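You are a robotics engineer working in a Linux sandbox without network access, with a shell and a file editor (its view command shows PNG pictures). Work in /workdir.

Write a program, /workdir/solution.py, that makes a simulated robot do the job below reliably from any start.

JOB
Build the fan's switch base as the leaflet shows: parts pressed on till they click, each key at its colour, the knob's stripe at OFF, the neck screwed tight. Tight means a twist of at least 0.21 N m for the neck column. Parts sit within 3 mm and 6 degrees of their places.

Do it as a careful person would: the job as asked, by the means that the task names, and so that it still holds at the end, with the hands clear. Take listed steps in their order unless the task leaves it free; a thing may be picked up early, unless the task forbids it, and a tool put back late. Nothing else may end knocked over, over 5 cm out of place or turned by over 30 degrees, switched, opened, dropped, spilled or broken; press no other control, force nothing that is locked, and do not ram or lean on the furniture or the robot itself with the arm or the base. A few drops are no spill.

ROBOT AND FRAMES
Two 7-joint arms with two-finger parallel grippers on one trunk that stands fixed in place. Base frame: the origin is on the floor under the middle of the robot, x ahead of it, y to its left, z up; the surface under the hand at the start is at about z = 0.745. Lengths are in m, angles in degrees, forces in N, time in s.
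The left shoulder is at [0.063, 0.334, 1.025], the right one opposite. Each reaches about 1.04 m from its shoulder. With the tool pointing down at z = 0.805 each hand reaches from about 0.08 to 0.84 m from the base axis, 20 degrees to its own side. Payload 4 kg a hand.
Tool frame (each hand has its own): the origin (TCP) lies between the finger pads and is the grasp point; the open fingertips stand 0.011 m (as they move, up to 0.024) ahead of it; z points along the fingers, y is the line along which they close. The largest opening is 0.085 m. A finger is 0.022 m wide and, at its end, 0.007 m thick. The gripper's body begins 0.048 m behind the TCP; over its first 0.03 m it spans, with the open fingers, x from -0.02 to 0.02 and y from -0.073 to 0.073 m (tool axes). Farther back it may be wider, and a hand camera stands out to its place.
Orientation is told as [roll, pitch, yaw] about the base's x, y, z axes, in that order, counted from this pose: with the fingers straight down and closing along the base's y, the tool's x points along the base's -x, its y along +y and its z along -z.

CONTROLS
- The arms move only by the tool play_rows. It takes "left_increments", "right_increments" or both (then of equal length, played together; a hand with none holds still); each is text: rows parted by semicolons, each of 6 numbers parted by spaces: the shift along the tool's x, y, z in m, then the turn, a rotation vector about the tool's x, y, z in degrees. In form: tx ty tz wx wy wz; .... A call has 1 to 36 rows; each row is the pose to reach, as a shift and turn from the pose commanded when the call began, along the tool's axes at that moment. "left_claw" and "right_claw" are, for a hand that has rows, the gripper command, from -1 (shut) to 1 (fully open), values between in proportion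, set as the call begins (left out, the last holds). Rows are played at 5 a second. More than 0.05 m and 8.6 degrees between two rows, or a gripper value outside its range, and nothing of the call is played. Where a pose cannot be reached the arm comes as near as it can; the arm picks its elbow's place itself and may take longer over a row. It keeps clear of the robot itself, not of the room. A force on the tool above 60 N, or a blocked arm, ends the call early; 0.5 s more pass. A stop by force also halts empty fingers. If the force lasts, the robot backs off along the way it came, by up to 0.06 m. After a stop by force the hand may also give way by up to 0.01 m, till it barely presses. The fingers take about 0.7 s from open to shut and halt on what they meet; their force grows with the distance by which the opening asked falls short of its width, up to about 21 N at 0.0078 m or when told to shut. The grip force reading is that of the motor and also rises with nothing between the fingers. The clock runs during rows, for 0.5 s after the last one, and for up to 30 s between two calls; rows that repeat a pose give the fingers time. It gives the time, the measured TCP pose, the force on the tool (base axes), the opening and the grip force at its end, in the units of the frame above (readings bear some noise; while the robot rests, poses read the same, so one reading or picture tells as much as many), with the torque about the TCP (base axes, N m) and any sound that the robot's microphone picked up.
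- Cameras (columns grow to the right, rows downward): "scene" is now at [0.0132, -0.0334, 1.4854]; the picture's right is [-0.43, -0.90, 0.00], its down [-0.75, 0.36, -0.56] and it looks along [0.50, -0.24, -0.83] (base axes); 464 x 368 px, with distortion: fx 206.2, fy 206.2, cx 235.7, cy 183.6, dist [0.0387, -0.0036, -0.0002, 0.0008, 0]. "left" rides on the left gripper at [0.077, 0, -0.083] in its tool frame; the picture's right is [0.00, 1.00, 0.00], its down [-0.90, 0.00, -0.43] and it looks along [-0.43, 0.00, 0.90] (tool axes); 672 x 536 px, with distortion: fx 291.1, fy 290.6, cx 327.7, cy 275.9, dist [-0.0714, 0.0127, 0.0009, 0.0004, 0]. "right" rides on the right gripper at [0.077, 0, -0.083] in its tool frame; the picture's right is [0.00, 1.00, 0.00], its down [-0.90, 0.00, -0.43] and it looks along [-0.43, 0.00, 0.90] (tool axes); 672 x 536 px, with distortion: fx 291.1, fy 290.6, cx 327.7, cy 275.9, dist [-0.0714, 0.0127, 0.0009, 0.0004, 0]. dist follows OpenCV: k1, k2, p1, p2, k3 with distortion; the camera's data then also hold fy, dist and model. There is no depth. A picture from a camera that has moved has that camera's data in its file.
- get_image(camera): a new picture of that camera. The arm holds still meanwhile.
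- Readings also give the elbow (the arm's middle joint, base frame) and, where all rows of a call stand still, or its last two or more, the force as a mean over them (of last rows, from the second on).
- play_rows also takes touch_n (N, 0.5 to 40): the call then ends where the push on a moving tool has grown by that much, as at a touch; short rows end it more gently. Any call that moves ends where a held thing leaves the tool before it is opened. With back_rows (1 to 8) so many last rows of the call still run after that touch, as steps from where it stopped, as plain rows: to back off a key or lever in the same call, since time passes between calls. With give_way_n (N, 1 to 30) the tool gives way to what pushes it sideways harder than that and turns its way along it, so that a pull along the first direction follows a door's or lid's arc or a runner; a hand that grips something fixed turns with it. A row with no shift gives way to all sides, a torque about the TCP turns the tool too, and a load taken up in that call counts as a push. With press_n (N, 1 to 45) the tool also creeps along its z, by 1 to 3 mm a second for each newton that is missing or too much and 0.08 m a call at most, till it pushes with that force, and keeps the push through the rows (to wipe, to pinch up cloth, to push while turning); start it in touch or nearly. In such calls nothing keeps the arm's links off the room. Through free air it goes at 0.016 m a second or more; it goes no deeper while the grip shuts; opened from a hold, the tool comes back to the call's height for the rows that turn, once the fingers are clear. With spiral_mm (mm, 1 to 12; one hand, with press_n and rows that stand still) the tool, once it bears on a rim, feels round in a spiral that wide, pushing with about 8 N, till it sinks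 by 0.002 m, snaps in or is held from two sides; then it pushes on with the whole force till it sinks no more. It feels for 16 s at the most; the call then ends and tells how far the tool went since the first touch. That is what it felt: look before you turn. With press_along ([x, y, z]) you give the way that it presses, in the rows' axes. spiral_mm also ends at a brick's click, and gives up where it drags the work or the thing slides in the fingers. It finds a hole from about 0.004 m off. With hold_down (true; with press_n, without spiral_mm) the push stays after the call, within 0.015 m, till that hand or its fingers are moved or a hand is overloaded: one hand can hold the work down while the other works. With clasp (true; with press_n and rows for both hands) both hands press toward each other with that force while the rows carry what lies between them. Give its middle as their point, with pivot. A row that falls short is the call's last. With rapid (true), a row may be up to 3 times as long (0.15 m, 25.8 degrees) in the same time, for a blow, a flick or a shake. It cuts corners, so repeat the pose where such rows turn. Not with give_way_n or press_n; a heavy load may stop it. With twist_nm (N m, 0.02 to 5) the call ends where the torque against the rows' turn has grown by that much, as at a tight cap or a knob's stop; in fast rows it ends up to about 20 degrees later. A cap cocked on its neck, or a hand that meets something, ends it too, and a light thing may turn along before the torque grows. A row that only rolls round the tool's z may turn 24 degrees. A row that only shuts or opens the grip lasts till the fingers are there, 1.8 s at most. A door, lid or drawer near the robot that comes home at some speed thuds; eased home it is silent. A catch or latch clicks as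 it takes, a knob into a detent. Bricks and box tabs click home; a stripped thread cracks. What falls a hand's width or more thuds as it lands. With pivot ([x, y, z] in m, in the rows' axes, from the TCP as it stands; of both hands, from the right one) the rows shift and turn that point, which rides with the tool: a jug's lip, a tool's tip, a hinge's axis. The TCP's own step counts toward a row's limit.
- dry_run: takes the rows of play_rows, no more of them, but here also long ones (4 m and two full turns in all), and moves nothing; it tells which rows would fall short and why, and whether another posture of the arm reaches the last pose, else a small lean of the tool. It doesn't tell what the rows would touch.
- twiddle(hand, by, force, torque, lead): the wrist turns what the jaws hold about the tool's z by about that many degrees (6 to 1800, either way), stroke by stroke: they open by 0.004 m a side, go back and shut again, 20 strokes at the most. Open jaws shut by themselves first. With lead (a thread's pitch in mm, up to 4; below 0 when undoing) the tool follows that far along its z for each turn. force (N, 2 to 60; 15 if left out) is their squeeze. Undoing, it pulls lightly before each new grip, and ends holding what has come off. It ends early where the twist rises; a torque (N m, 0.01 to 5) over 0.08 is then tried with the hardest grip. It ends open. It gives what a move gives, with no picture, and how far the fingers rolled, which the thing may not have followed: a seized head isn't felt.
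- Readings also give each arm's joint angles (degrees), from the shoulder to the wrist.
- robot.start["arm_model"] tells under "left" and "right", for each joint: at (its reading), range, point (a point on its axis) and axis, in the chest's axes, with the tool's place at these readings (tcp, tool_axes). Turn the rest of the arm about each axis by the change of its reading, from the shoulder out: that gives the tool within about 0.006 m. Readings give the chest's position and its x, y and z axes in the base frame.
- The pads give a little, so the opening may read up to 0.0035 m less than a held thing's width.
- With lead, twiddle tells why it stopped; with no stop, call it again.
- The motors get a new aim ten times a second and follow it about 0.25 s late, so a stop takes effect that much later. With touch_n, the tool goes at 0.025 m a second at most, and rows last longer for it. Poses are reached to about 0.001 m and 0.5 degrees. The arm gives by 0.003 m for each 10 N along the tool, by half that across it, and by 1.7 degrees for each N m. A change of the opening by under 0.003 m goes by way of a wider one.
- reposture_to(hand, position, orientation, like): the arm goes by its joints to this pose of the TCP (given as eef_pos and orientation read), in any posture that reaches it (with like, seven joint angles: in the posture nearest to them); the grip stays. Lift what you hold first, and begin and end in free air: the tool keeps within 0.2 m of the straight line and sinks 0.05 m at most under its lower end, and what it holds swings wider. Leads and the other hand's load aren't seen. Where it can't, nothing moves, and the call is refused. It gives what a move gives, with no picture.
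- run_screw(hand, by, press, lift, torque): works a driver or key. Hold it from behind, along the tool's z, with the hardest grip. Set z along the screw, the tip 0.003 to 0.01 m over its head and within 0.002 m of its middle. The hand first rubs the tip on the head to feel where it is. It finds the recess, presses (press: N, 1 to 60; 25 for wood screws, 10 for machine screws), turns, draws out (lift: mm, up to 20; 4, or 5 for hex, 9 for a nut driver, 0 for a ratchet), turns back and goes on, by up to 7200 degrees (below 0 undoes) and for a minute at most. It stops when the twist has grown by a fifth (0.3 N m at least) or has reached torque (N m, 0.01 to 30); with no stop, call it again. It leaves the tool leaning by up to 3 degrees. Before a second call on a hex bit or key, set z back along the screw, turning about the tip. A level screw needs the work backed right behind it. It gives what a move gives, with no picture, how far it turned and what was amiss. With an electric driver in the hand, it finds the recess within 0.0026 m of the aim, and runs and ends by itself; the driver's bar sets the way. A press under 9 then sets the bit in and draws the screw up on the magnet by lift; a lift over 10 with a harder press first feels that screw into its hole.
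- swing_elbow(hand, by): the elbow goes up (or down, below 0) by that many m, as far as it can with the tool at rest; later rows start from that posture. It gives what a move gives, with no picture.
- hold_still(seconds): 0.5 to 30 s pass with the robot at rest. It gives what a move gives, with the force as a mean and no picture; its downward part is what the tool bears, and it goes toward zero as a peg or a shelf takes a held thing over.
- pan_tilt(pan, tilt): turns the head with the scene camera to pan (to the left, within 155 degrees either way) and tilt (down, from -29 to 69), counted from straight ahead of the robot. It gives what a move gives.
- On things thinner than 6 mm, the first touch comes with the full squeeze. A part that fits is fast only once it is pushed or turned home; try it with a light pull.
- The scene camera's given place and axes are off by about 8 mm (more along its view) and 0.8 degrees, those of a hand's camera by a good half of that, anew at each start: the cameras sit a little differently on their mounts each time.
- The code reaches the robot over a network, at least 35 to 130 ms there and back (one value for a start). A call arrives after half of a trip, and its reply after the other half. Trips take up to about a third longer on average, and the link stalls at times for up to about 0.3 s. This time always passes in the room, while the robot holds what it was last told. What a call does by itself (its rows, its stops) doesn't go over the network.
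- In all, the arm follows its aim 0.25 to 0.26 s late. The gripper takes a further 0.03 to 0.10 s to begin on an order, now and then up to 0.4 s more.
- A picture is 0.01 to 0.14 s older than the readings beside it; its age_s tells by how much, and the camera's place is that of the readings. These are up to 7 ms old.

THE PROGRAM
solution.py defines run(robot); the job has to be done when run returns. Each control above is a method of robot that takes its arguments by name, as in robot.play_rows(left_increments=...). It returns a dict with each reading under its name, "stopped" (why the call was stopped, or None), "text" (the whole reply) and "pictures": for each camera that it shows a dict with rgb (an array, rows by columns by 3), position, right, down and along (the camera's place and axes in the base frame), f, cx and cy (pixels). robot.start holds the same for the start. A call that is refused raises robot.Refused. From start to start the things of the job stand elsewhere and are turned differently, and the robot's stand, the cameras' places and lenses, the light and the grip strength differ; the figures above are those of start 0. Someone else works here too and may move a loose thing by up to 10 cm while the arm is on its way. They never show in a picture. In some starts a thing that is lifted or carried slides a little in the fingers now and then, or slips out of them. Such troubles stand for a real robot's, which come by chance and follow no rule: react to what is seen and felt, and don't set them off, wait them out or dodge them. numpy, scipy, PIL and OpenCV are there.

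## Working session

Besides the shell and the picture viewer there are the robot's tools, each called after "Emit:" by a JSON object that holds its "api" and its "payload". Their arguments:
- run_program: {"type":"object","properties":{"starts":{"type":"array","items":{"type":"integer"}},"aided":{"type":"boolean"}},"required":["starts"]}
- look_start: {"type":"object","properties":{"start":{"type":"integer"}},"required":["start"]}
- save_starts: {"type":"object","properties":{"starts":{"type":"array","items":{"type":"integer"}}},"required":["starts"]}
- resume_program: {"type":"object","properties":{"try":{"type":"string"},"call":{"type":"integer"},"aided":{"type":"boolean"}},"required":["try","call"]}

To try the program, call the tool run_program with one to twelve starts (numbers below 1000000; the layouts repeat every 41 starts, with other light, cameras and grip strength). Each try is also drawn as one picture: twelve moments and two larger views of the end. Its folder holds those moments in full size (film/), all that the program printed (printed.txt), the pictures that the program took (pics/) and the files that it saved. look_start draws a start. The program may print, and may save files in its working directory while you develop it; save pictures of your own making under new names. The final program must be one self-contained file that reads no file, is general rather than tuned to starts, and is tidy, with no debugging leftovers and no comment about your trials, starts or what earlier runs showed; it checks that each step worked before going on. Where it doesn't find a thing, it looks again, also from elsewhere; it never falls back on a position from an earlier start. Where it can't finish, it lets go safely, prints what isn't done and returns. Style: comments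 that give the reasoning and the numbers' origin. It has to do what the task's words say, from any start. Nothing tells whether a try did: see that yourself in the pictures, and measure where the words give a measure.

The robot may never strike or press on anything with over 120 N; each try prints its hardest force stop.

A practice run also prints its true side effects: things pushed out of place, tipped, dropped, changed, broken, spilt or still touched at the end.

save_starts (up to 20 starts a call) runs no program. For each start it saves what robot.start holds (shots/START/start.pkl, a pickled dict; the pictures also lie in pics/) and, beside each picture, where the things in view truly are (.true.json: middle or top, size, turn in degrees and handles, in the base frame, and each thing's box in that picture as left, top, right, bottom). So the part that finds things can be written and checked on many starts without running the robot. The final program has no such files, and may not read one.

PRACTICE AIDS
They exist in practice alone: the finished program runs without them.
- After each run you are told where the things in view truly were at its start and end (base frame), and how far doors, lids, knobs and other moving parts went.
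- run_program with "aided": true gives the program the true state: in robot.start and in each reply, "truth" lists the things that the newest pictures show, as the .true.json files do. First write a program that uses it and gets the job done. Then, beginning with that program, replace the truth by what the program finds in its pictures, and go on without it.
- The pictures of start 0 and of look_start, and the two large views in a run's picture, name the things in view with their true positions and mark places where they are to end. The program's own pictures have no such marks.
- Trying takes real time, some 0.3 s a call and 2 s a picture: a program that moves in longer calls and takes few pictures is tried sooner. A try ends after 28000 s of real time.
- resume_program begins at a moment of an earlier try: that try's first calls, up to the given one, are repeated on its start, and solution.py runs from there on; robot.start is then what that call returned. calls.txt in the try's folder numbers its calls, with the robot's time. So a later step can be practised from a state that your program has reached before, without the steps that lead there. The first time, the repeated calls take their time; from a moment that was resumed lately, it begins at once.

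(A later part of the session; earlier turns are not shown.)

```bash
cd /workdir; cat src/70_job.py
```

```text
# ----------------------------------------------------------------------------------------------
# Keeping track of the bench
# ----------------------------------------------------------------------------------------------
class Lookout:
    """Moves the working hand about and keeps the scene up to date from its pictures."""

    def __init__(self, hand, parts):
        self.hand = hand
        self.foot, self.leaflet = Thing("foot", FOOT), Thing("leaflet", LEAFLET)
        self.loose = sorted(parts, key=lambda part: -part.shape.radius)     # a big thing, once found, explains look-alikes on it
        self.scene = Scene([self.foot, self.leaflet] + self.loose)

    def go(self, goal, opening=None):
        hand = self.hand
        hand.move(route(hand, Room(self.scene, hand.load), goal, max(hand.width, opening or 0)), opening)

    def picture_from(self, T):
        hand = self.hand
        self.go(T, None if hand.load else OPEN)
        if abs(hand.swivel) > 20:           # the elbow drifts; reach and roll are worked out for it being on top
            hand.call("swing_elbow", hand=hand.name, by=0.2)
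        return hand.picture()

    def look(self, place, size, side=0, left_out=()):
        """A picture of a place, a little aslant; `side` is how far round from the robot's side."""
        sight = leaning(heading(place - self.hand.shoulder) + side, 30 if side else 15)
        return self.picture_from(viewpoint(self.hand, self.scene, place, size, sight, left_out))

    def survey(self, offset=0):
        """Six overlapping pictures of the whole bench, from above the leaflet's height."""
        views = []
        for radius, distance, lean, bearings in ((0.46, 0.38, 0, (-28, 8, 44)), (0.8, 0.4, 24, (34, 6, -22))):
            for bearing in np.add(bearings, offset):
                place = np.r_[self.hand.shoulder[:2], TABLE] + turn(EZ, bearing) @ EX * radius
                views.append(self.picture_from(viewing(place, distance, tool_axes(180 + bearing, leaning(bearing, lean)))))
        return views

    def get_bearings(self):
        """Find everything. The foot's many edges, seen from four sides, also tell how the camera
        sits on the hand, which takes the error of later fits from about 6 mm down to 0.5."""
        hand, scene, foot = self.hand, self.scene, self.foot
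        for offset in (0, 9, -9):
            hand.mount_error = np.eye(4)
            views = self.survey(offset)
            places = at_height(grid((0.4, -0.7), (0.9, 0.05), 0.005), TABLE).reshape(-1, 3)        # mostly bare wood
            hand.wood = np.median(np.vstack([look_up(v.rgb, v.project(places))[v.shows(v.project(places))] for v in views]), 0)
            T = scene.search(Thing("foot", FOOT_HULL, period=180), views)[0]
            if T is None:
                continue
            T = pose(np.r_[T[:2, 3], TABLE + BOARD_THICKNESS], turn(EZ, heading(T[:3, 0])))
            for yaw, lean, distance in ((95, 22, 0.25), (170, -18, 0.25), (265, 22, 0.25), (225, -10, 0.22)):
                views.append(self.picture_from(viewing(T[:3, 3] + 0.02 * EZ, distance, tool_axes(yaw, leaning(yaw, lean)))))
            T = fit(FOOT_HULL, T, views, (16, 12, 8, 5, 3, 3), (20, 20, 0, 0, 0, 10), tint="teal", calibrate=hand)[0]
            T = max((fit(FOOT, T @ pose(R=turn(EZ, yaw)), views[6:], (2,), (1, 1, 0, 0, 0, 1)) for yaw in (0, 180)), key=lambda f: f[1])[0]
            T, share = fit(FOOT, T, views, (2, 2, 1.5, 1.5, 1.5, 1.5), (10, 10, 0, 0, 0, 5), calibrate=hand)
            if share > 0.45:
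                break
        else:
            raise Trouble("the foot is not to be found")
        foot.T = T
        scene.board = fit(BOARD, shifted(T, -BOARD_THICKNESS * EZ), views, (4, 3, 2), (10, 10, 0, 0, 0, 3))[0]
        self.leaflet.T = scene.find_leaflet(foot, views)
        self.search_missing(views)
        scene.map_bench(views)

    def search_missing(self, views):
        for part in self.loose:
            if part.T is None:
                T, merit = self.scene.search(part, views)
                part.T = T if merit > FOUND - 0.1 else None         # a close look has the last word

    def spot(self, part, views):
        """Find a part anew in these close pictures, the last being the newest. Says whether it lies as
        was thought; its pose becomes None if it is not there at all."""
        scene, before = self.scene, part.T
        T, merit = scene.search(part, views, part.middle, 0.012)
        if merit < FOUND or score(scene.evidence(part, views[-1:]), T[None])[0] < UNSURE:
            views = views[-1:]
            T, merit = scene.search(part, views, part.middle, 0.13)
        part.T = part.likest(scene.measure(part, T, views), before) if merit > FOUND else None
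        return part.T is not None and part.apart(before) < 0.004

    def check_others(self, view, busy):
        """Someone may have moved a part: drop those that this picture shows to be gone, and seek them in it."""
        for part in self.loose:
            if part is not busy and part.T is not None and score(self.scene.evidence(part, [view]), part.T[None])[0] < 0.15:
                T, merit = self.scene.search(part, [view], part.middle, 0.13)
                part.T = T if merit > FOUND else None

    def find(self, part):
        """Look at a part from near by, seeking it ever farther if it is not where it was. Gives the picture."""
        last = None if part.T is None else part.T.copy()
        for side, size, offset in ((0, 0, None), (0, 0.13, None), (90, 0.1, None), (-90, 0.1, None), (0, 0, 0), (0, 0, 12), (0, 0, -12)):
            if offset is not None:
                self.search_missing(self.survey(offset))
            elif size and last is not None:
                part.T = last
                self.spot(part, [self.look(part.middle, size, side, [part])])
            for _ in range(2):
                if part.T is not None:
                    aimed_at, view = part.middle, self.look(part.middle, part.shape.radius, side, [part])
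                    self.check_others(view, part)
                    self.spot(part, [view])
                    if part.T is not None and np.linalg.norm(part.middle - aimed_at) < 0.04:
                        return view
            part.T = None
        raise Trouble("it is not to be found")

    def fit_foot(self, views, shape=None, left_out=None):
        """The foot stands loose and shifts as parts go in. Its edges run only 3 mm apart, so the fit is
        begun from several places. Gives the share of its edges that were found."""
        foot, shape = self.foot, shape or self.foot.shape
        hiding = self.scene.hiding(foot, foot.T, self.hand.load, left_out)
        starts = [shifted(foot.T, np.r_[xy, 0]) for xy in np.vstack([[0, 0], circle(3 * MM, n=6)])]
        T = max((fit(shape, T, views, (3, 2), (3, 3, 0, 0, 0, 2), hiding) for T in starts), key=lambda f: f[1])[0]
        T, share = fit(shape, T, views, (2, 1.5, 1.5), (3, 3, 0, 0, 0, 2), hiding)
        if share > 0.35:
            foot.T = T
        return share

    def track_foot(self, view):
        """Says whether the foot is in this picture about where it was. If not, it is sought from higher up."""
        if self.fit_foot([view]) > 0.35:
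            return True
        foot, known = self.foot, self.foot.T
        self.hand.slide(0.07 * EZ)
        for side in (0, 90, -90):
            views = [self.look(foot.middle, 0.15, side, [foot])]
            if self.fit_foot(views) > 0.35:
                return False
            T = self.scene.search(foot, views, foot.middle, 0.13)[0]
            if T is not None:
                foot.T = pose(np.r_[T[:2, 3], self.scene.floor(T[:2, 3])], turn(EZ, heading(T[:3, 0])))
                if self.fit_foot(views) > 0.35:
                    return False
                foot.T = known
        raise Trouble("the foot is not to be found")

    def add_to_foot(self, part, seat):
        self.foot.shape = self.foot.shape.joined(part.shape, seat)
        if part.shape is PANEL:
            self.foot.tint = "white"
        self.loose.remove(part)
        self.scene.things.remove(part)


# ----------------------------------------------------------------------------------------------
# The job
# ----------------------------------------------------------------------------------------------
CLICK_FORCES = (12, 16)     # N. Parts click at 8 to 12 N, and slide in the fingers from about 19
TIGHT = 0.26                # N m: a quarter above the 0.21 asked, and below what the pads can pass on
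PITCH = 1.25                # mm, of the neck's thread


class Job:
    """The right hand reaches everything, so it does all the work and the left keeps out of its way."""

    def __init__(self, robot):
        readings = dict(robot.start)
        self.hand, self.idle = Hand(robot, "right", readings), Hand(robot, "left", readings)
        self.inside, self.keys, self.outside = make_parts()
        self.to_do = self.inside + self.keys + self.outside
        self.lookout = Lookout(self.hand, self.to_do)
        self.scene, self.foot, self.go = self.lookout.scene, self.lookout.foot, self.lookout.go

    def build(self):
        for hand in (self.idle, self.hand):         # first up, over anything that may be on the bench
            if hand.aim[2, 3] < 1.04:
                hand.slide((1.05 - hand.aim[2, 3]) * EZ, 0.04)
        self.idle.move(route(self.idle, Room(self.scene), pose((0.3, 0.42, 1.1), tool_axes(80)), OPEN))
        self.lookout.get_bearings()
        for part in self.inside:
            self.assemble(part)
        self.read_key_places()
        for part in sorted(self.keys, key=lambda key: abs(key.seat[0])) + self.outside:
            self.assemble(part)

    def assemble(self, part):
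        """Take a part and fit it. Each time it is put down for a better grasp, or lost, is one try."""
        for _ in range(9):
            try:
                grasp = self.take(part)
                if grasp.seat is not None and self.seat(part, grasp):
                    self.finish(part, grasp)
                    self.lookout.add_to_foot(part, grasp.seat)
                    self.to_do.remove(part)
                    return
                self.put_down(part, grasp.rest)
            except Trouble as trouble:
                print(f"{part.name}: {trouble}")
                self.back_off()
        raise Trouble(f"the {part.name} could not be fitted")

    # --- taking and putting down ---
    def take(self, part):
        hand, lookout = self.hand, self.lookout
        views = [lookout.find(part)]
        for _ in range(3):          # a last look from just above it, as it may have been moved meanwhile
            grasp = choose_grasp(hand, self.scene, part, self.foot.T)
            up = grasp.way_up(part.T) * self.rise_over(part, grasp.at(part.T), grasp.opening)
            self.go(hand.drawn_in(shifted(grasp.at(part.T), up)), grasp.opening)
            views = views[-2:] + [hand.picture()]
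            if lookout.spot(part, views):
                break
            if part.T is None or part.apart(hand.aim @ inv(grasp.tool), up) > 0.02:
                raise Trouble("it is no longer where it was")
        else:
            raise Trouble("it is not clear how it lies")
        T = grasp.at(part.T)
        over = hand.drawn_in(shifted(T, 0.8 * up))
        hand.play(between(hand.aim, over, 0.004) + between(over, T, 0.004), touch_n=4)
        miss = apply(inv(T), hand.pose[:3, 3])
        if np.linalg.norm(miss) > 3.5 * MM:
            raise Trouble("the fingers met something on their way down")
        hand.set_opening(0)
        if not -0.004 < hand.width - grasp.grip.width < (0.035 if grasp.skew else 0.003):
            hand.set_opening(grasp.opening)
            raise Trouble("the fingers did not close on its faces")
        # The fingers centre it between them; along their faces it stays as far off as they landed.
        hand.load, hand.held_at = part, shifted(inv(grasp.tool), -apply(inv(T), hand.pose[:3, 3]) * [1, 0, 1])
        hand.slide(0.025 * EZ, 0.01)
        return grasp

    def rise_over(self, part, T, opening):
        """How far the hand must rise from T for its fingertips to be well above the part."""
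        tips = apply(T, np.c_[rectangle(-0.011, 0.011, -opening / 2, opening / 2), np.full(4, fingertip(opening))])
        return max(apply(part.T, part.shape.corners)[:, 2].max() - tips[:, 2].min() + 0.012, 0.03)

    def release(self, part):
        """Open as wide as there is room for, and leave the part the way the fingers came."""
        hand, room = self.hand, Room(self.scene, part)
        opening = next((w for w in np.minimum(hand.width + np.array([0.014, 0.009, 0.006]), OPEN) if room.beside(hand.pose, w) > MM), hand.width + 0.0045)
        hand.let_go(opening)
        hand.slide(unit(EZ - hand.aim[2, 1] * hand.aim[:3, 1]) * self.rise_over(part, hand.aim, opening), 0.012)

    def put_down(self, part, rest):
        hand = self.hand
        self.go(hand.drawn_in(shifted(choose_rest(hand, self.scene, part, rest), 0.014 * EZ)))
        hand.feel(-0.024 * EZ, 2, 0.002)
        self.release(part)

    def back_off(self):
        """After trouble: get clear, and put down what is still held."""
        hand = self.hand
        try:
            hand.slide(0.04 * EZ, 0.01)
            if hand.load:
                self.put_down(hand.load, UPRIGHT)
        except Trouble:
            if hand.load:           # no better place: set it down on whatever is below
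                hand.feel(-0.15 * EZ, 2, 0.004)
                self.release(hand.load)

    # --- fitting ---
    def seat(self, part, grasp):
        """Bring the held part down into its place. False if it is better put down and taken anew."""
        hand = self.hand

        def over_seat(height, aside=0.0):
            return shifted(self.foot.T @ grasp.seat @ inv(hand.held_at), height * EZ + aside * self.foot.T[:3, 1])

        for _ in range(3):
            # The panel would hide the foot from above its place, so the look is taken from before it.
            T, room = over_seat(part.catch + 0.010, -0.13 * (part.shape is PANEL)), Room(self.scene, part)
            while part.shape is PANEL and room.free(T, hand.width, part, hand.held_at) < 0.01:
                T = shifted(T, 0.01 * EZ)
            self.go(T)
            view = hand.picture()
            if not self.check_hold(part, grasp, view):
                return False
            if self.lookout.track_foot(view):
                if gap(hand.aim, over_seat(part.catch + 0.010)) > 0.008:
                    self.go(over_seat(part.catch + 0.008))
                if self.sink(part, over_seat):
                    return True
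                hand.move(between(hand.aim, shifted(hand.aim, EZ * (part.catch + 0.010)), 0.006))
        return False

    def check_hold(self, part, grasp, view):
        """See whether the part has slid in the fingers. A small slide is allowed for; says False if it is more."""
        hand = self.hand
        view = view.with_load()
        believed, slide = hand.pose @ hand.held_at, dict(doubt=(3, 0, 3, 0, 6, 0), axes=hand.pose[:3, :3])
        kept = fit(part.shape, believed, [view], (1.5,), (0,) * 6)[1]
        starts = [shifted(believed, hand.pose[:3, 2] * z) for z in (0, 0.004, 0.008, -0.004)]
        T, share = max((fit(part.shape, T, [view], (5, 3, 2, 1.5, 1.5), **slide) for T in starts), key=lambda f: f[1])
        if share > max(kept + 0.12, 0.35):
            hand.held_at = inv(hand.pose) @ T
        moved = hand.held_at @ grasp.tool
        return np.degrees(np.linalg.norm(rotvec(moved[:3, :3]))) < 6 and np.linalg.norm(moved[:3, 3]) < 0.008

    def sink(self, part, over_seat):
        """Lower the part by feel. Where it lands on a rim, the hand feels round for the way in; that
        must not be done to a part that is in, as it would drag the foot along."""
        hand, hand.heard = self.hand, ""
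        gentle = self.levers(part)
        step, touch, press = (0.001, 1.5, 4) if gentle else (0.002, 2.5, 8)
        down = 0.0075 if part.shape is NECK else 0.003      # the neck comes to rest on its thread, 4.5 mm up

        def height():
            return hand.pose[2, 3] - over_seat(0)[2, 3]

        start = over_seat(part.catch + 0.005)
        hand.play(between(hand.aim, start, 0.002) + [start], touch_n=touch)
        for _ in range(3):
            if not hand.feel(-(height() + 0.006) * EZ, touch, step) and "snap" not in hand.heard:
                return False
            if height() < down or "snap" in hand.heard:
                return True
            if height() > part.catch + 0.006:
                return False
            if not hand.play([hand.aim] * 4, press_n=press, spiral_mm=3) and height() > down + 0.0012:
                return False
            if height() < down + 0.0012 or "snap" in hand.heard:
                return True
        return False

    def levers(self, part):
        """An outer key, pressed by itself, levers the switch block out of its catches."""
        return part in self.keys and abs(part.seat[0]) > 0.03

    def finish(self, part, grasp):
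        """Make the seated part fast, let go, and see that it sits right."""
        hand = self.hand
        if part.shape is NECK:
            self.screw(part)
        else:
            if not self.levers(part):
                self.push(CLICK_FORCES if part.button is not None else CLICK_FORCES[:1])
            self.release(part)
        self.inspect(part, grasp.seat)
        if part.button is not None and "snap" not in hand.heard:
            self.press_home(part, grasp.seat)
        if part in self.keys and hand.heard.rfind("pop") > hand.heard.rfind("snap"):
            # The block has sprung out: both inner keys at once take it home again.
            if not self.press(pose((0, part.seat[1], part.seat[2] + 0.014), tool_axes(-90)), 0.0225, CLICK_FORCES):
                raise Trouble("the switch block has come loose")

    def push(self, forces):
        """Push down, harder each time, till something clicks. The arm gives 0.55 mm for each newton."""
        for force in forces:
            if "snap" not in self.hand.heard:
                self.hand.feel(-(0.005 + 0.00055 * force) * EZ, force, 0.0012)
        return "snap" in self.hand.heard

    def press(self, tips, opening, forces):
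        """Push with the fingertips at this pose in the foot's frame. Says whether it clicked."""
        hand = self.hand
        T = self.foot.T @ shifted(tips, fingertip(opening) * EZ)
        self.go(shifted(T, 0.03 * EZ))
        hand.move(between(hand.aim, shifted(T, 0.028 * EZ), 0.01) * 3, opening)
        hand.move(between(hand.aim, shifted(T, 0.006 * EZ), 0.008))
        hand.heard = ""
        hand.feel(-0.012 * EZ, 1.5, 0.001)
        clicked = self.push(forces)
        hand.slide(0.035 * EZ, 0.012)
        return clicked

    def press_home(self, part, seat):
        """Click a part in with the fingertips. For an outer key one finger presses it while the other
        stands over the far inner key, and takes the load as soon as the outer one has sunk."""
        for forces in (CLICK_FORCES, CLICK_FORCES[1:], CLICK_FORCES[1:]):
            tips, opening = pose(apply(seat, part.button), self.foot.T[:3, :3].T @ self.hand.aim[:3, :3]), 0.0
            if self.levers(part):
                tips, opening = pose(tips[:3, 3] * [1 / 3, 1, 1], turn(EY, -0.3 * np.sign(part.seat[0])) @ tool_axes(-90)), 0.051
            if self.press(tips, opening, forces if self.levers(part) else [f + 4 for f in forces]):
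                return
            self.inspect(part, seat)
        raise Trouble("it does not click")

    def screw(self, neck):
        """Turn the neck down its thread, some four turns, till it is tight."""
        hand, turned_by = self.hand, 0
        neck.T, hand.load = hand.pose @ hand.held_at, None
        for torque in (TIGHT, TIGHT, TIGHT - 0.03):
            reply = hand.call("twiddle", hand=hand.name, by=1700 if turned_by < 1000 else 360, force=30, torque=torque, lead=1.2 * PITCH)
            hand.aim, turned_by = hand.pose, turned_by + reply["fingers rolled"]
            if "twist" in (reply["stopped"] or "") and turned_by > 1000:
                break
        else:
            raise Trouble("it does not come tight")
        hand.slide(self.rise_over(neck, hand.aim, hand.width) * EZ, 0.012)

    def inspect(self, part, seat):
        """A picture from where the hand is: the part has to be in its place in the foot."""
        view = self.hand.picture()
        self.lookout.fit_foot([view], self.foot.shape.joined(part.shape, seat), part)
        part.T = self.scene.refine(part, self.foot.T @ seat, [view], (3, 2, 1.5), (2, 2, 0, 0, 0, 3))[0]
        if score(self.scene.evidence(part, [view]), part.T[None])[0] < 0.2 or part.apart(self.foot.T @ seat) > 0.003:
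            raise Trouble("it is not in its place")

    def read_key_places(self):
        """Each key goes above the patch of its colour on the panel."""
        places = np.array([(x, COLOUR_MARK_Y, 38.8) for x in KEY_PLACES]) * MM
        spots = places[:, None] + at_height(grid((-8, -2), (9, 3), 2).reshape(-1, 2), 0.0) * MM
        for side in (0, 60, -60):
            view = self.lookout.look(apply(self.foot.T, places.mean(0)), 0.08, side, [self.foot])
            if self.lookout.track_foot(view):
                pixels = view.project(apply(self.foot.T, spots))
                match = np.array([(look_up(view.tint(key.tint), pixels) / 255 * view.shows(pixels)).mean(1) for key in self.keys])
                order = max(itertools.permutations(range(4)), key=lambda order: match[range(4), order].sum())
                if np.sort(match[range(4), order])[1] > 0.5:        # three clear patches settle the fourth
                    for key, i in zip(self.keys, order):
                        key.seat[0] = places[i, 0]
                    return
        raise Trouble("the colours on the panel cannot be read")

    def withdraw(self):
        """Leave the work with the hand empty and well clear of it."""
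        if self.hand.load:
            self.back_off()
        self.go(pose(self.hand.shoulder + [0.4, -0.12, 0], tool_axes(170)), OPEN)


def run(robot):
    job = Job(robot)
    for step in (job.build, job.withdraw):
        try:
            step()
        except Trouble as trouble:
            print(f"Stopped: {trouble}.")
    print("Not fitted: " + ", ".join(part.name for part in job.to_do) + "." if job.to_do else "The switch base is built.")
```

```bash
cd /workdir; cat src/00_head.py src/10_geometry.py src/20_models.py
```

```text
import copy
import functools
import itertools

import cv2
import numpy as np
from scipy.spatial import cKDTree
from scipy.spatial.transform import Rotation

# ----------------------------------------------------------------------------------------------
# Geometry. Poses are 4 x 4 matrices, lengths are metres unless a name or comment says mm.
# ----------------------------------------------------------------------------------------------
MM = 0.001
EX, EY, EZ = np.eye(3)
TOOL_DOWN = np.diag([-1.0, 1.0, -1.0])      # tool axes at the orientation [0, 0, 0]


def unit(v):
    return v / (np.linalg.norm(v, axis=-1, keepdims=True) + 1e-12)


def turn(axis, degrees):
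    return cv2.Rodrigues(unit(np.asarray(axis, float)) * np.radians(degrees))[0]


def rotvec(R):
    return Rotation.from_matrix(R).as_rotvec()


def angle(a, b):
    return np.degrees(np.arccos(np.clip(unit(a) @ unit(b), -1, 1)))


def pose(p=(0, 0, 0), R=None):
    T = np.eye(4)
    T[:3, 3] = p
    if R is not None:
        T[:3, :3] = R
    return T


def inv(T):
    return pose(-T[:3, :3].T @ T[:3, 3], T[:3, :3].T)


def apply(T, points):
    return np.asarray(points) @ T[:3, :3].T + T[:3, 3]


def shifted(T, by):
    return pose(T[:3, 3] + by, T[:3, :3])


def turned(T, R, about):
    """The pose T turned by R round the point `about` (both in T's parent frame)."""
    return pose(about + R @ (T[:3, 3] - about), R @ T[:3, :3])


def heading(v):
    return np.degrees(np.arctan2(v[1], v[0]))


def align(a, b):
    """The smallest turn that takes direction a to direction b."""
    axis = np.cross(a, b)
    if np.linalg.norm(axis) < 1e-9:
        axis = np.cross(a, EX if abs(unit(a)[0]) < 0.9 else EY)
    return turn(axis, angle(a, b))


class Solid:
    """A convex body between two level outlines (mm) with equally many corners."""

    def __init__(self, low, high, z0, z1, tint=None, rims="both"):
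        n = len(low)
        self.low = np.c_[low, np.full(n, z0)] * MM
        self.high = np.c_[high, np.full(n, z1)] * MM
        self.corners = np.vstack([self.low, self.high])
        self.sides = unit(np.cross(np.roll(self.low, -1, 0) - self.low, self.high - self.low))
        self.normals = np.vstack([self.sides, -EZ, EZ])
        self.offsets = np.r_[(self.sides * self.low).sum(1), -z0 * MM, z1 * MM]
        self.middle = self.corners.mean(0)
        self.radius = np.linalg.norm(self.corners - self.middle, axis=1).max()
        self.tint, self.rims = tint, rims

    def placed(self, T):
        """A copy, moved to an upright pose."""
        low, high = apply(T, self.low) / MM, apply(T, self.high) / MM
        return Solid(low[:, :2], high[:, :2], low[0, 2], high[0, 2], self.tint, self.rims)

    def edges(self):
        """(from, to, normal of one face, of the other, crisp). An edge that is not crisp, as on
        a round side, shows only where it is the outline."""
        n = len(self.low)
        for i in range(n):
            j, side, before = (i + 1) % n, self.sides[i], self.sides[i - 1]
            yield self.low[i], self.low[j], side, -EZ, self.rims in ("both", "low")
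            yield self.high[i], self.high[j], side, EZ, self.rims in ("both", "high")
            yield self.low[i], self.high[i], side, before, self.rims == "both" and side @ before < 0.5

    def faces(self):
        n = len(self.low)
        for i in range(n):
            yield np.array([self.low[i], self.low[(i + 1) % n], self.high[(i + 1) % n], self.high[i]]), self.sides[i]
        yield self.low, -EZ
        yield self.high, EZ

    def blocks(self, points, eye):
        """Which of the lines from these points to the eye pass through this body."""
        ray = eye - points
        t = np.clip(((self.middle - points) * ray).sum(1) / (ray * ray).sum(1), 0, 1)
        near = np.linalg.norm(points + t[:, None] * ray - self.middle, axis=1) < self.radius
        hit = np.zeros(len(points), bool)
        if near.any():
            room = self.offsets - 0.05 * MM - points[near] @ self.normals.T
            rate = ray[near] @ self.normals.T
            t = room / np.where(np.abs(rate) < 1e-12, 1e-12, rate)
            entry = np.where(rate <= -1e-12, t, 0).max(1)
            leave = np.where(rate > -1e-12, t, 1).min(1)
            hit[near] = entry < leave
        return hit

    def distance(self, points):
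        """A lower bound of the points' distance from the body; below 0 inside."""
        return (points @ self.normals.T - self.offsets).max(1)


def rectangle(x0, x1, y0, y1, radius=0):
    if not radius:
        return np.array([(x1, y1), (x0, y1), (x0, y0), (x1, y0)], float)
    centres = rectangle(x0 + radius, x1 - radius, y0 + radius, y1 - radius)
    arcs = np.radians(90 * np.arange(4)[:, None] + np.linspace(0, 90, 4))
    return (centres[:, None] + radius * np.stack([np.cos(arcs), np.sin(arcs)], -1)).reshape(-1, 2)


def circle(radius, x=0, y=0, n=24):
    a = 2 * np.pi * np.arange(n) / n
    return np.c_[x + radius * np.cos(a), y + radius * np.sin(a)]


def box(x0, x1, y0, y1, z0, z1, tint=None, radius=0, rims="both"):
    outline = rectangle(x0, x1, y0, y1, radius)
    return Solid(outline, outline, z0, z1, tint, rims)


def cone(r0, r1, z0, z1, tint=None, at=(0, 0), rims="both"):
    return Solid(circle(r0, *at), circle(r1, *at), z0, z1, tint, rims)


class Mark:
    """A printed patch or a hole's mouth (mm) on a level face that looks up (1) or down (-1)."""

    def __init__(self, outline, z, tint=None, facing=1):
        self.corners = np.c_[outline, np.full(len(outline), z)] * MM
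        self.normal, self.tint = facing * EZ, tint

    def placed(self, T):
        corners = apply(T, self.corners) / MM
        return Mark(corners[:, :2], corners[0, 2], self.tint, self.normal[2])

    def edges(self):
        for a, b in zip(self.corners, np.roll(self.corners, -1, 0)):
            yield a, b, self.normal, self.normal, True

    def faces(self):
        yield self.corners, self.normal

    def covers(self, points):
        side = np.cross(np.roll(self.corners, -1, 0) - self.corners, points[:, None] - self.corners)[..., 2]
        return (side > 0).all(1) & (np.abs(points[:, 2] - self.corners[0, 2]) < 0.1 * MM)


def spread(piece, spacing):
    """Points spread evenly over a solid's or mark's faces, one to a square of this side (m), and
    their normals. The golden-ratio sequences keep them from bunching."""
    fans = [(c[0], c[i], c[i + 1], normal) for c, normal in piece.faces() for i in range(1, len(c) - 1)]
    a, b, c, normals = np.array(fans).transpose(1, 0, 2)
    areas = np.cumsum(np.linalg.norm(np.cross(b - a, c - a), axis=1)) / 2
    k = np.arange(max(1, round(areas[-1] / spacing ** 2))) + 0.5
    i = np.searchsorted(areas, k / len(k) * areas[-1])
    u, v = np.sqrt(k * 0.7549 % 1)[:, None], (k * 0.5698 % 1)[:, None]
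    return a[i] + u * ((1 - v) * (b - a)[i] + v * (c - a)[i]), normals[i]


def directions(count):
    """Directions spread evenly over the sphere, each a golden angle on from the last."""
    k = np.arange(count) + 0.5
    z = 1 - 2 * k / count
    return np.c_[np.sqrt(1 - z * z) * np.cos(2.39996 * k), np.sqrt(1 - z * z) * np.sin(2.39996 * k), z]


SIGHTS = directions(300)


class Shape:
    """A thing's model: solids and marks, with sample points along all their edges."""

    def __init__(self, solids, marks=(), spacing=1.5):
        self.solids, self.marks = solids, list(marks)
        self.corners = np.vstack([s.corners for s in solids])
        self.rough = np.vstack([s.corners[::2 if len(s.low) > 16 else 1] for s in solids])
        self.lo, self.hi = self.corners.min(0), self.corners.max(0)
        self.middle = (self.lo + self.hi) / 2
        self.radius = np.linalg.norm(self.corners - self.middle, axis=1).max()
        rows = []
        for piece in solids + self.marks:
            for a, b, one, other, crisp in piece.edges():
                n = max(1, round(np.linalg.norm(b - a) / (spacing * MM)))
                points = a + (np.arange(n)[:, None] + 0.5) / n * (b - a)
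                rows.append(np.c_[points, np.tile(np.r_[unit(b - a), one, other, crisp], (n, 1))])
        rows = np.vstack(rows)
        # Where another solid carries one of an edge's two faces on, there is no edge to see.
        points, one, other = rows[:, :3], rows[:, 6:9], rows[:, 9:12]
        bend = (one * other).sum(1, keepdims=True)
        seam = np.zeros(len(rows), bool)
        for face, out in ((one, other), (other, one)):
            probe = points + 0.3 * MM * unit(out - bend * face)
            seam |= (self.distance(probe - 0.02 * MM * face) < 0) & (self.distance(probe + 0.1 * MM * face) > 0)
        rows = rows[~seam | (bend[:, 0] > 0.9)]
        self.points, self.tangents, self.one, self.other, crisp = np.split(rows, [3, 6, 9, 12], 1)
        self.crisp = crisp[:, 0] > 0

    def cloud(self):
        """Points on the surface, dense enough that no fingertip fits between them."""
        spacing = max(3.5 * MM, self.radius / 30)
        return np.vstack([self.points[::2]] + [spread(solid, spacing)[0] for solid in self.solids])

    def paint(self):
        """Some 200 points of the surface, their tints, and each one's share of the look from each of
        the SIGHTS. Marks get more than their share, as they tell which way round the thing stands."""
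        rows = []
        for piece in self.solids + self.marks:
            points, normals = spread(piece, self.radius / (6 if isinstance(piece, Solid) else 9))
            keep = self.distance(points + 0.1 * MM * normals) > 0
            for mark in self.marks:
                keep &= (mark is piece) | ~mark.covers(points)
            if piece.tint:
                rows.append(np.c_[points, normals, np.full(len(points), list(TINTS).index(piece.tint))][keep])
        points, normals, tints = np.split(np.vstack(rows), [3, 6], 1)
        shares = np.array([np.maximum(normals @ s, 0) * ~self.blocks(points + 0.1 * MM * normals, s) for s in SIGHTS])
        return points, tints[:, 0].astype(int), shares / shares.sum(1, keepdims=True)

    def visible(self, eye):
        """Indices of the edge samples that show from the eye, and which of them are outline."""
        sight = eye - self.points
        a, b = (sight * self.one).sum(1) > 0, (sight * self.other).sum(1) > 0
        index = np.flatnonzero(np.where(self.crisp, a | b, a ^ b))
        index = index[~self.blocks(self.points[index], eye)]
        return index, (a ^ b)[index]

    def joined(self, other, T):
        """This shape with another set into it at T."""
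        return Shape(self.solids + [s.placed(T) for s in other.solids], self.marks + [m.placed(T) for m in other.marks], spacing=2.5)

    def blocks(self, points, eye):
        hit = np.zeros(len(points), bool)
        for solid in self.solids:
            hit |= solid.blocks(points, eye)
        return hit

    def distance(self, points):
        return np.min([s.distance(points) for s in self.solids], 0)




# ----------------------------------------------------------------------------------------------
# The things of the job. Sizes (mm) are measured on the parts. Each part's frame has its origin in
# the middle of its underside and, once it is fitted, the foot's axes: x to the right, y to the back.
# ----------------------------------------------------------------------------------------------
TABLE = 0.745
BOARD_THICKNESS = 0.009
OPEN = 0.085

# Colours are told apart relative to the bench's wood, which takes out the camera's gain and cast.
# Ranges of three logarithmic measures: lightness, red over green, green over blue (see View.hues).
TINTS = {"wood": ((-0.6, 9), (-0.07, 0.08), (-0.07, 0.18)),
         "white": ((-0.6, 9), (-0.22, 0.05), (-0.4, -0.07)),
         "dark": ((-9, -0.6), (-0.22, 0.09), (-0.38, 0.2)),
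         "grey": ((-9, 9), (-0.25, 0.06), (-0.38, -0.05)),
         "brown": ((-9, -0.4), (0.05, 0.33), (-0.25, 0.25)),
         "teal": ((-9, 9), (-9, -0.23), (-0.36, 0.01)),
         "green": ((-9, 9), (-9, -0.25), (0.01, 9)),
         "blue": ((-9, 9), (-9, -0.1), (-9, -0.38)),
         "red": ((-9, 9), (0.33, 9), (-9, 0.15)),
         "orange": ((-0.6, 9), (0.17, 9), (0.06, 9)),
         "yellow": ((-9, 9), (-0.12, 0.22), (0.28, 9))}


def nest(x, y, half_x, half_y, return_length):
    """Two U-shaped ribs on the foot's floor that take a part's ends."""
    ribs = []
    for s in (-1, 1):
        ribs.append(box(*sorted((x + s * half_x, x + s * (half_x + 2.5))), y - half_y - 2.5, y + half_y + 2.5, 10, 16, "teal"))
        for t in (-1, 1):
            ribs.append(box(*sorted((x + s * half_x, x + s * (half_x - return_length))),
                            *sorted((y + t * half_y, y + t * (half_y + 2.5))), 10, 16, "teal"))
    return ribs


def foot_shape():
    solids = [box(-82.2, 82.2, -72.2, 72.2, 0, 10, "teal")]
    for s in (-1, 1):       # a wall with a lip on top of it, on each of the four sides
        solids += [box(*sorted((s * 82.2, s * 85)), -69, 69, 0, 35.8, "teal"), box(*sorted((s * 85, s * 88.5)), -71, 71, 0, 29.5, "teal"),
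                   box(-79, 79, *sorted((s * 72.2, s * 75)), 0, 35.8, "teal"), box(-81, 81, *sorted((s * 75, s * 78.5)), 0, 29.5, "teal")]
    solids += nest(0, -2, 18.8, 7.3, 6.5) + nest(0, -42, 59, 11, 29) + nest(52, 20, 24.6, 20.7, 10)
    solids += [cone(3.3, 3.3, 10, 29, "teal", (-46, y)) for y in (4, 48)]
    return Shape(solids + [cone(9, 9, 10, 36, "teal", (0, 40)), cone(4.2, 4.2, 36, 62, "grey", (0, 40))], spacing=3)


KEY_PLACES = (-43.5, -14.5, 14.5, 43.5)
COLOUR_MARK_Y = -66.5
FOOT = foot_shape()
BOARD = Shape([box(-360, 360, -140, 140, 0, 9, "wood")], spacing=8)
WEIGHT = Shape([box(-17.9, 17.9, -34.9, 34.9, 0, 21.7, "dark")], [Mark(circle(4.4, 0, y, 12), 21.7) for y in (-22, 22)])
CAPACITOR = Shape([box(-18, 18, -6.5, 6.5, 0, 18.7, "dark")] + [box(x - 2, x + 2, -0.5, 0.5, 18.7, 24) for x in (-13, 13)])
BLOCK = Shape([box(-58, 58, -10, 10, 0, 18, "brown")] + [box(x - 7, x + 7, -7.5, 1.5, 18, 34, "grey") for x in KEY_PLACES]
              + [box(x - 4.8, x + 4.8, -5.3, -0.7, 34, 41, "grey") for x in KEY_PLACES])
TIMER = Shape([box(-24, 24, -20, 20, 0, 21, "white"), cone(4.4, 4.4, 21, 30, "grey", (4, 0)), cone(3, 3, 30, 40.5, "grey", (4, 0))],
              [Mark(rectangle(-22, -9.5, -17.6, 17.6), 21, "orange")])
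PANEL = Shape([box(-88.4, 88.4, -78.3, 78.3, 0, 8.8, "white", radius=8), cone(19, 19, 8.8, 21, "white", (0, 40)),
               cone(3.8, 3.8, 8.8, 15, "dark", (-52, 20))],
              [Mark(rectangle(-52.7, 52.7, -51, -39), 8.8, "dark"), Mark(circle(5.8, 56, 20, 16), 8.8), Mark(circle(5.9, 0, 40, 16), 21)]
              + [Mark(rectangle(x - 11.6, x + 11.6, COLOUR_MARK_Y - 4.1, COLOUR_MARK_Y + 4.1), 8.8) for x in KEY_PLACES], spacing=3)
NECK = Shape([cone(16, 16, 0, 12, "teal", rims=None), cone(15, 13.1, 12, 68, "teal", rims=None),
              cone(13.1, 9, 68, 72, "teal", rims=None), cone(6.7, 6.7, 72, 84, "grey")])
KNOB = Shape([cone(16, 16, 0, 8, "dark", rims=None), cone(15.7, 15.2, 8, 16.5, "dark", rims=None)],
             [Mark(rectangle(-1.35, 1.35, 1.8, 14.3), 16.5, "white")])
LENS = Shape([cone(8, 8, 0, 11, "orange", rims=None), cone(8, 6.5, 11, 13.6, "orange", rims=None),
              cone(6.5, 3, 13.6, 15, "orange", rims=None)])
KEYS = {colour: Shape([box(-11.3, 11.3, -13.8, 13.8, 0, 12.5, colour, radius=1.5, rims=None),
                       Solid(rectangle(-11.3, 11.3, -13.8, 13.8, 1.5), rectangle(-10.2, 10.2, -12.7, 12.7, 0.5), 12.5, 14, colour, None)])
        for colour in ("red", "white", "yellow", "blue")}
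LEAFLET = Shape([Solid(rectangle(-210, 210, -3, 4), rectangle(-210, 210, 127, 134), 0, 265, "white"),   # the sheet leans on its stand
                 box(-210, 210, 4, 190, 0, 3, "white")], spacing=6)
FOOT_HULL = Shape([box(-88.5, 88.5, -78.5, 78.5, 0, 29.5, "teal", radius=8), box(-85, 85, -75, 75, 29.5, 35.8, "teal", radius=5)], spacing=4)


def fingertip(opening):
    """How far the fingertips stand ahead of the TCP: each finger swings on a link 57 mm long."""
    return np.sqrt(0.05715 ** 2 - (opening / 2 - 0.0049) ** 2) - 0.032


@functools.lru_cache(maxsize=None)
def gripper(opening_mm):
    """The hand in tool axes as (fingers, links, body): lists of solids. Only the side with y > 0 is
    modelled in full; points are mirrored onto it."""
    t, h = fingertip(opening_mm * MM) / MM, opening_mm / 2
    knuckle = max(h + 32, 64 + h / 5)
    fingers = [box(-11, 11, h, h + 7, t - 39, t),
               Solid(rectangle(-8, 8, h + 4, h + 30), rectangle(-8, 8, h + 4, h + 12.2), t - 47, t - 7)]
    links = [Solid(rectangle(-20, 20, 0, h + 14), rectangle(-20, 20, max(h - 4, 0), h + 14), t - 60, t - 38.5),
             Solid(rectangle(-14, 14, 0, knuckle), rectangle(-14, 14, h, h + 32), t - 80, t - 47), box(-20, 20, 0, knuckle, -100, t - 80)]
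    body = [box(-20, 20, 0, 42, -78, -48), box(-45, 45, 0, 45, -330, -78), box(-57, 101, 0, 24, -120, -81), box(-45, 87, 0, 46, -165, -120)]
    return fingers, links, body
```

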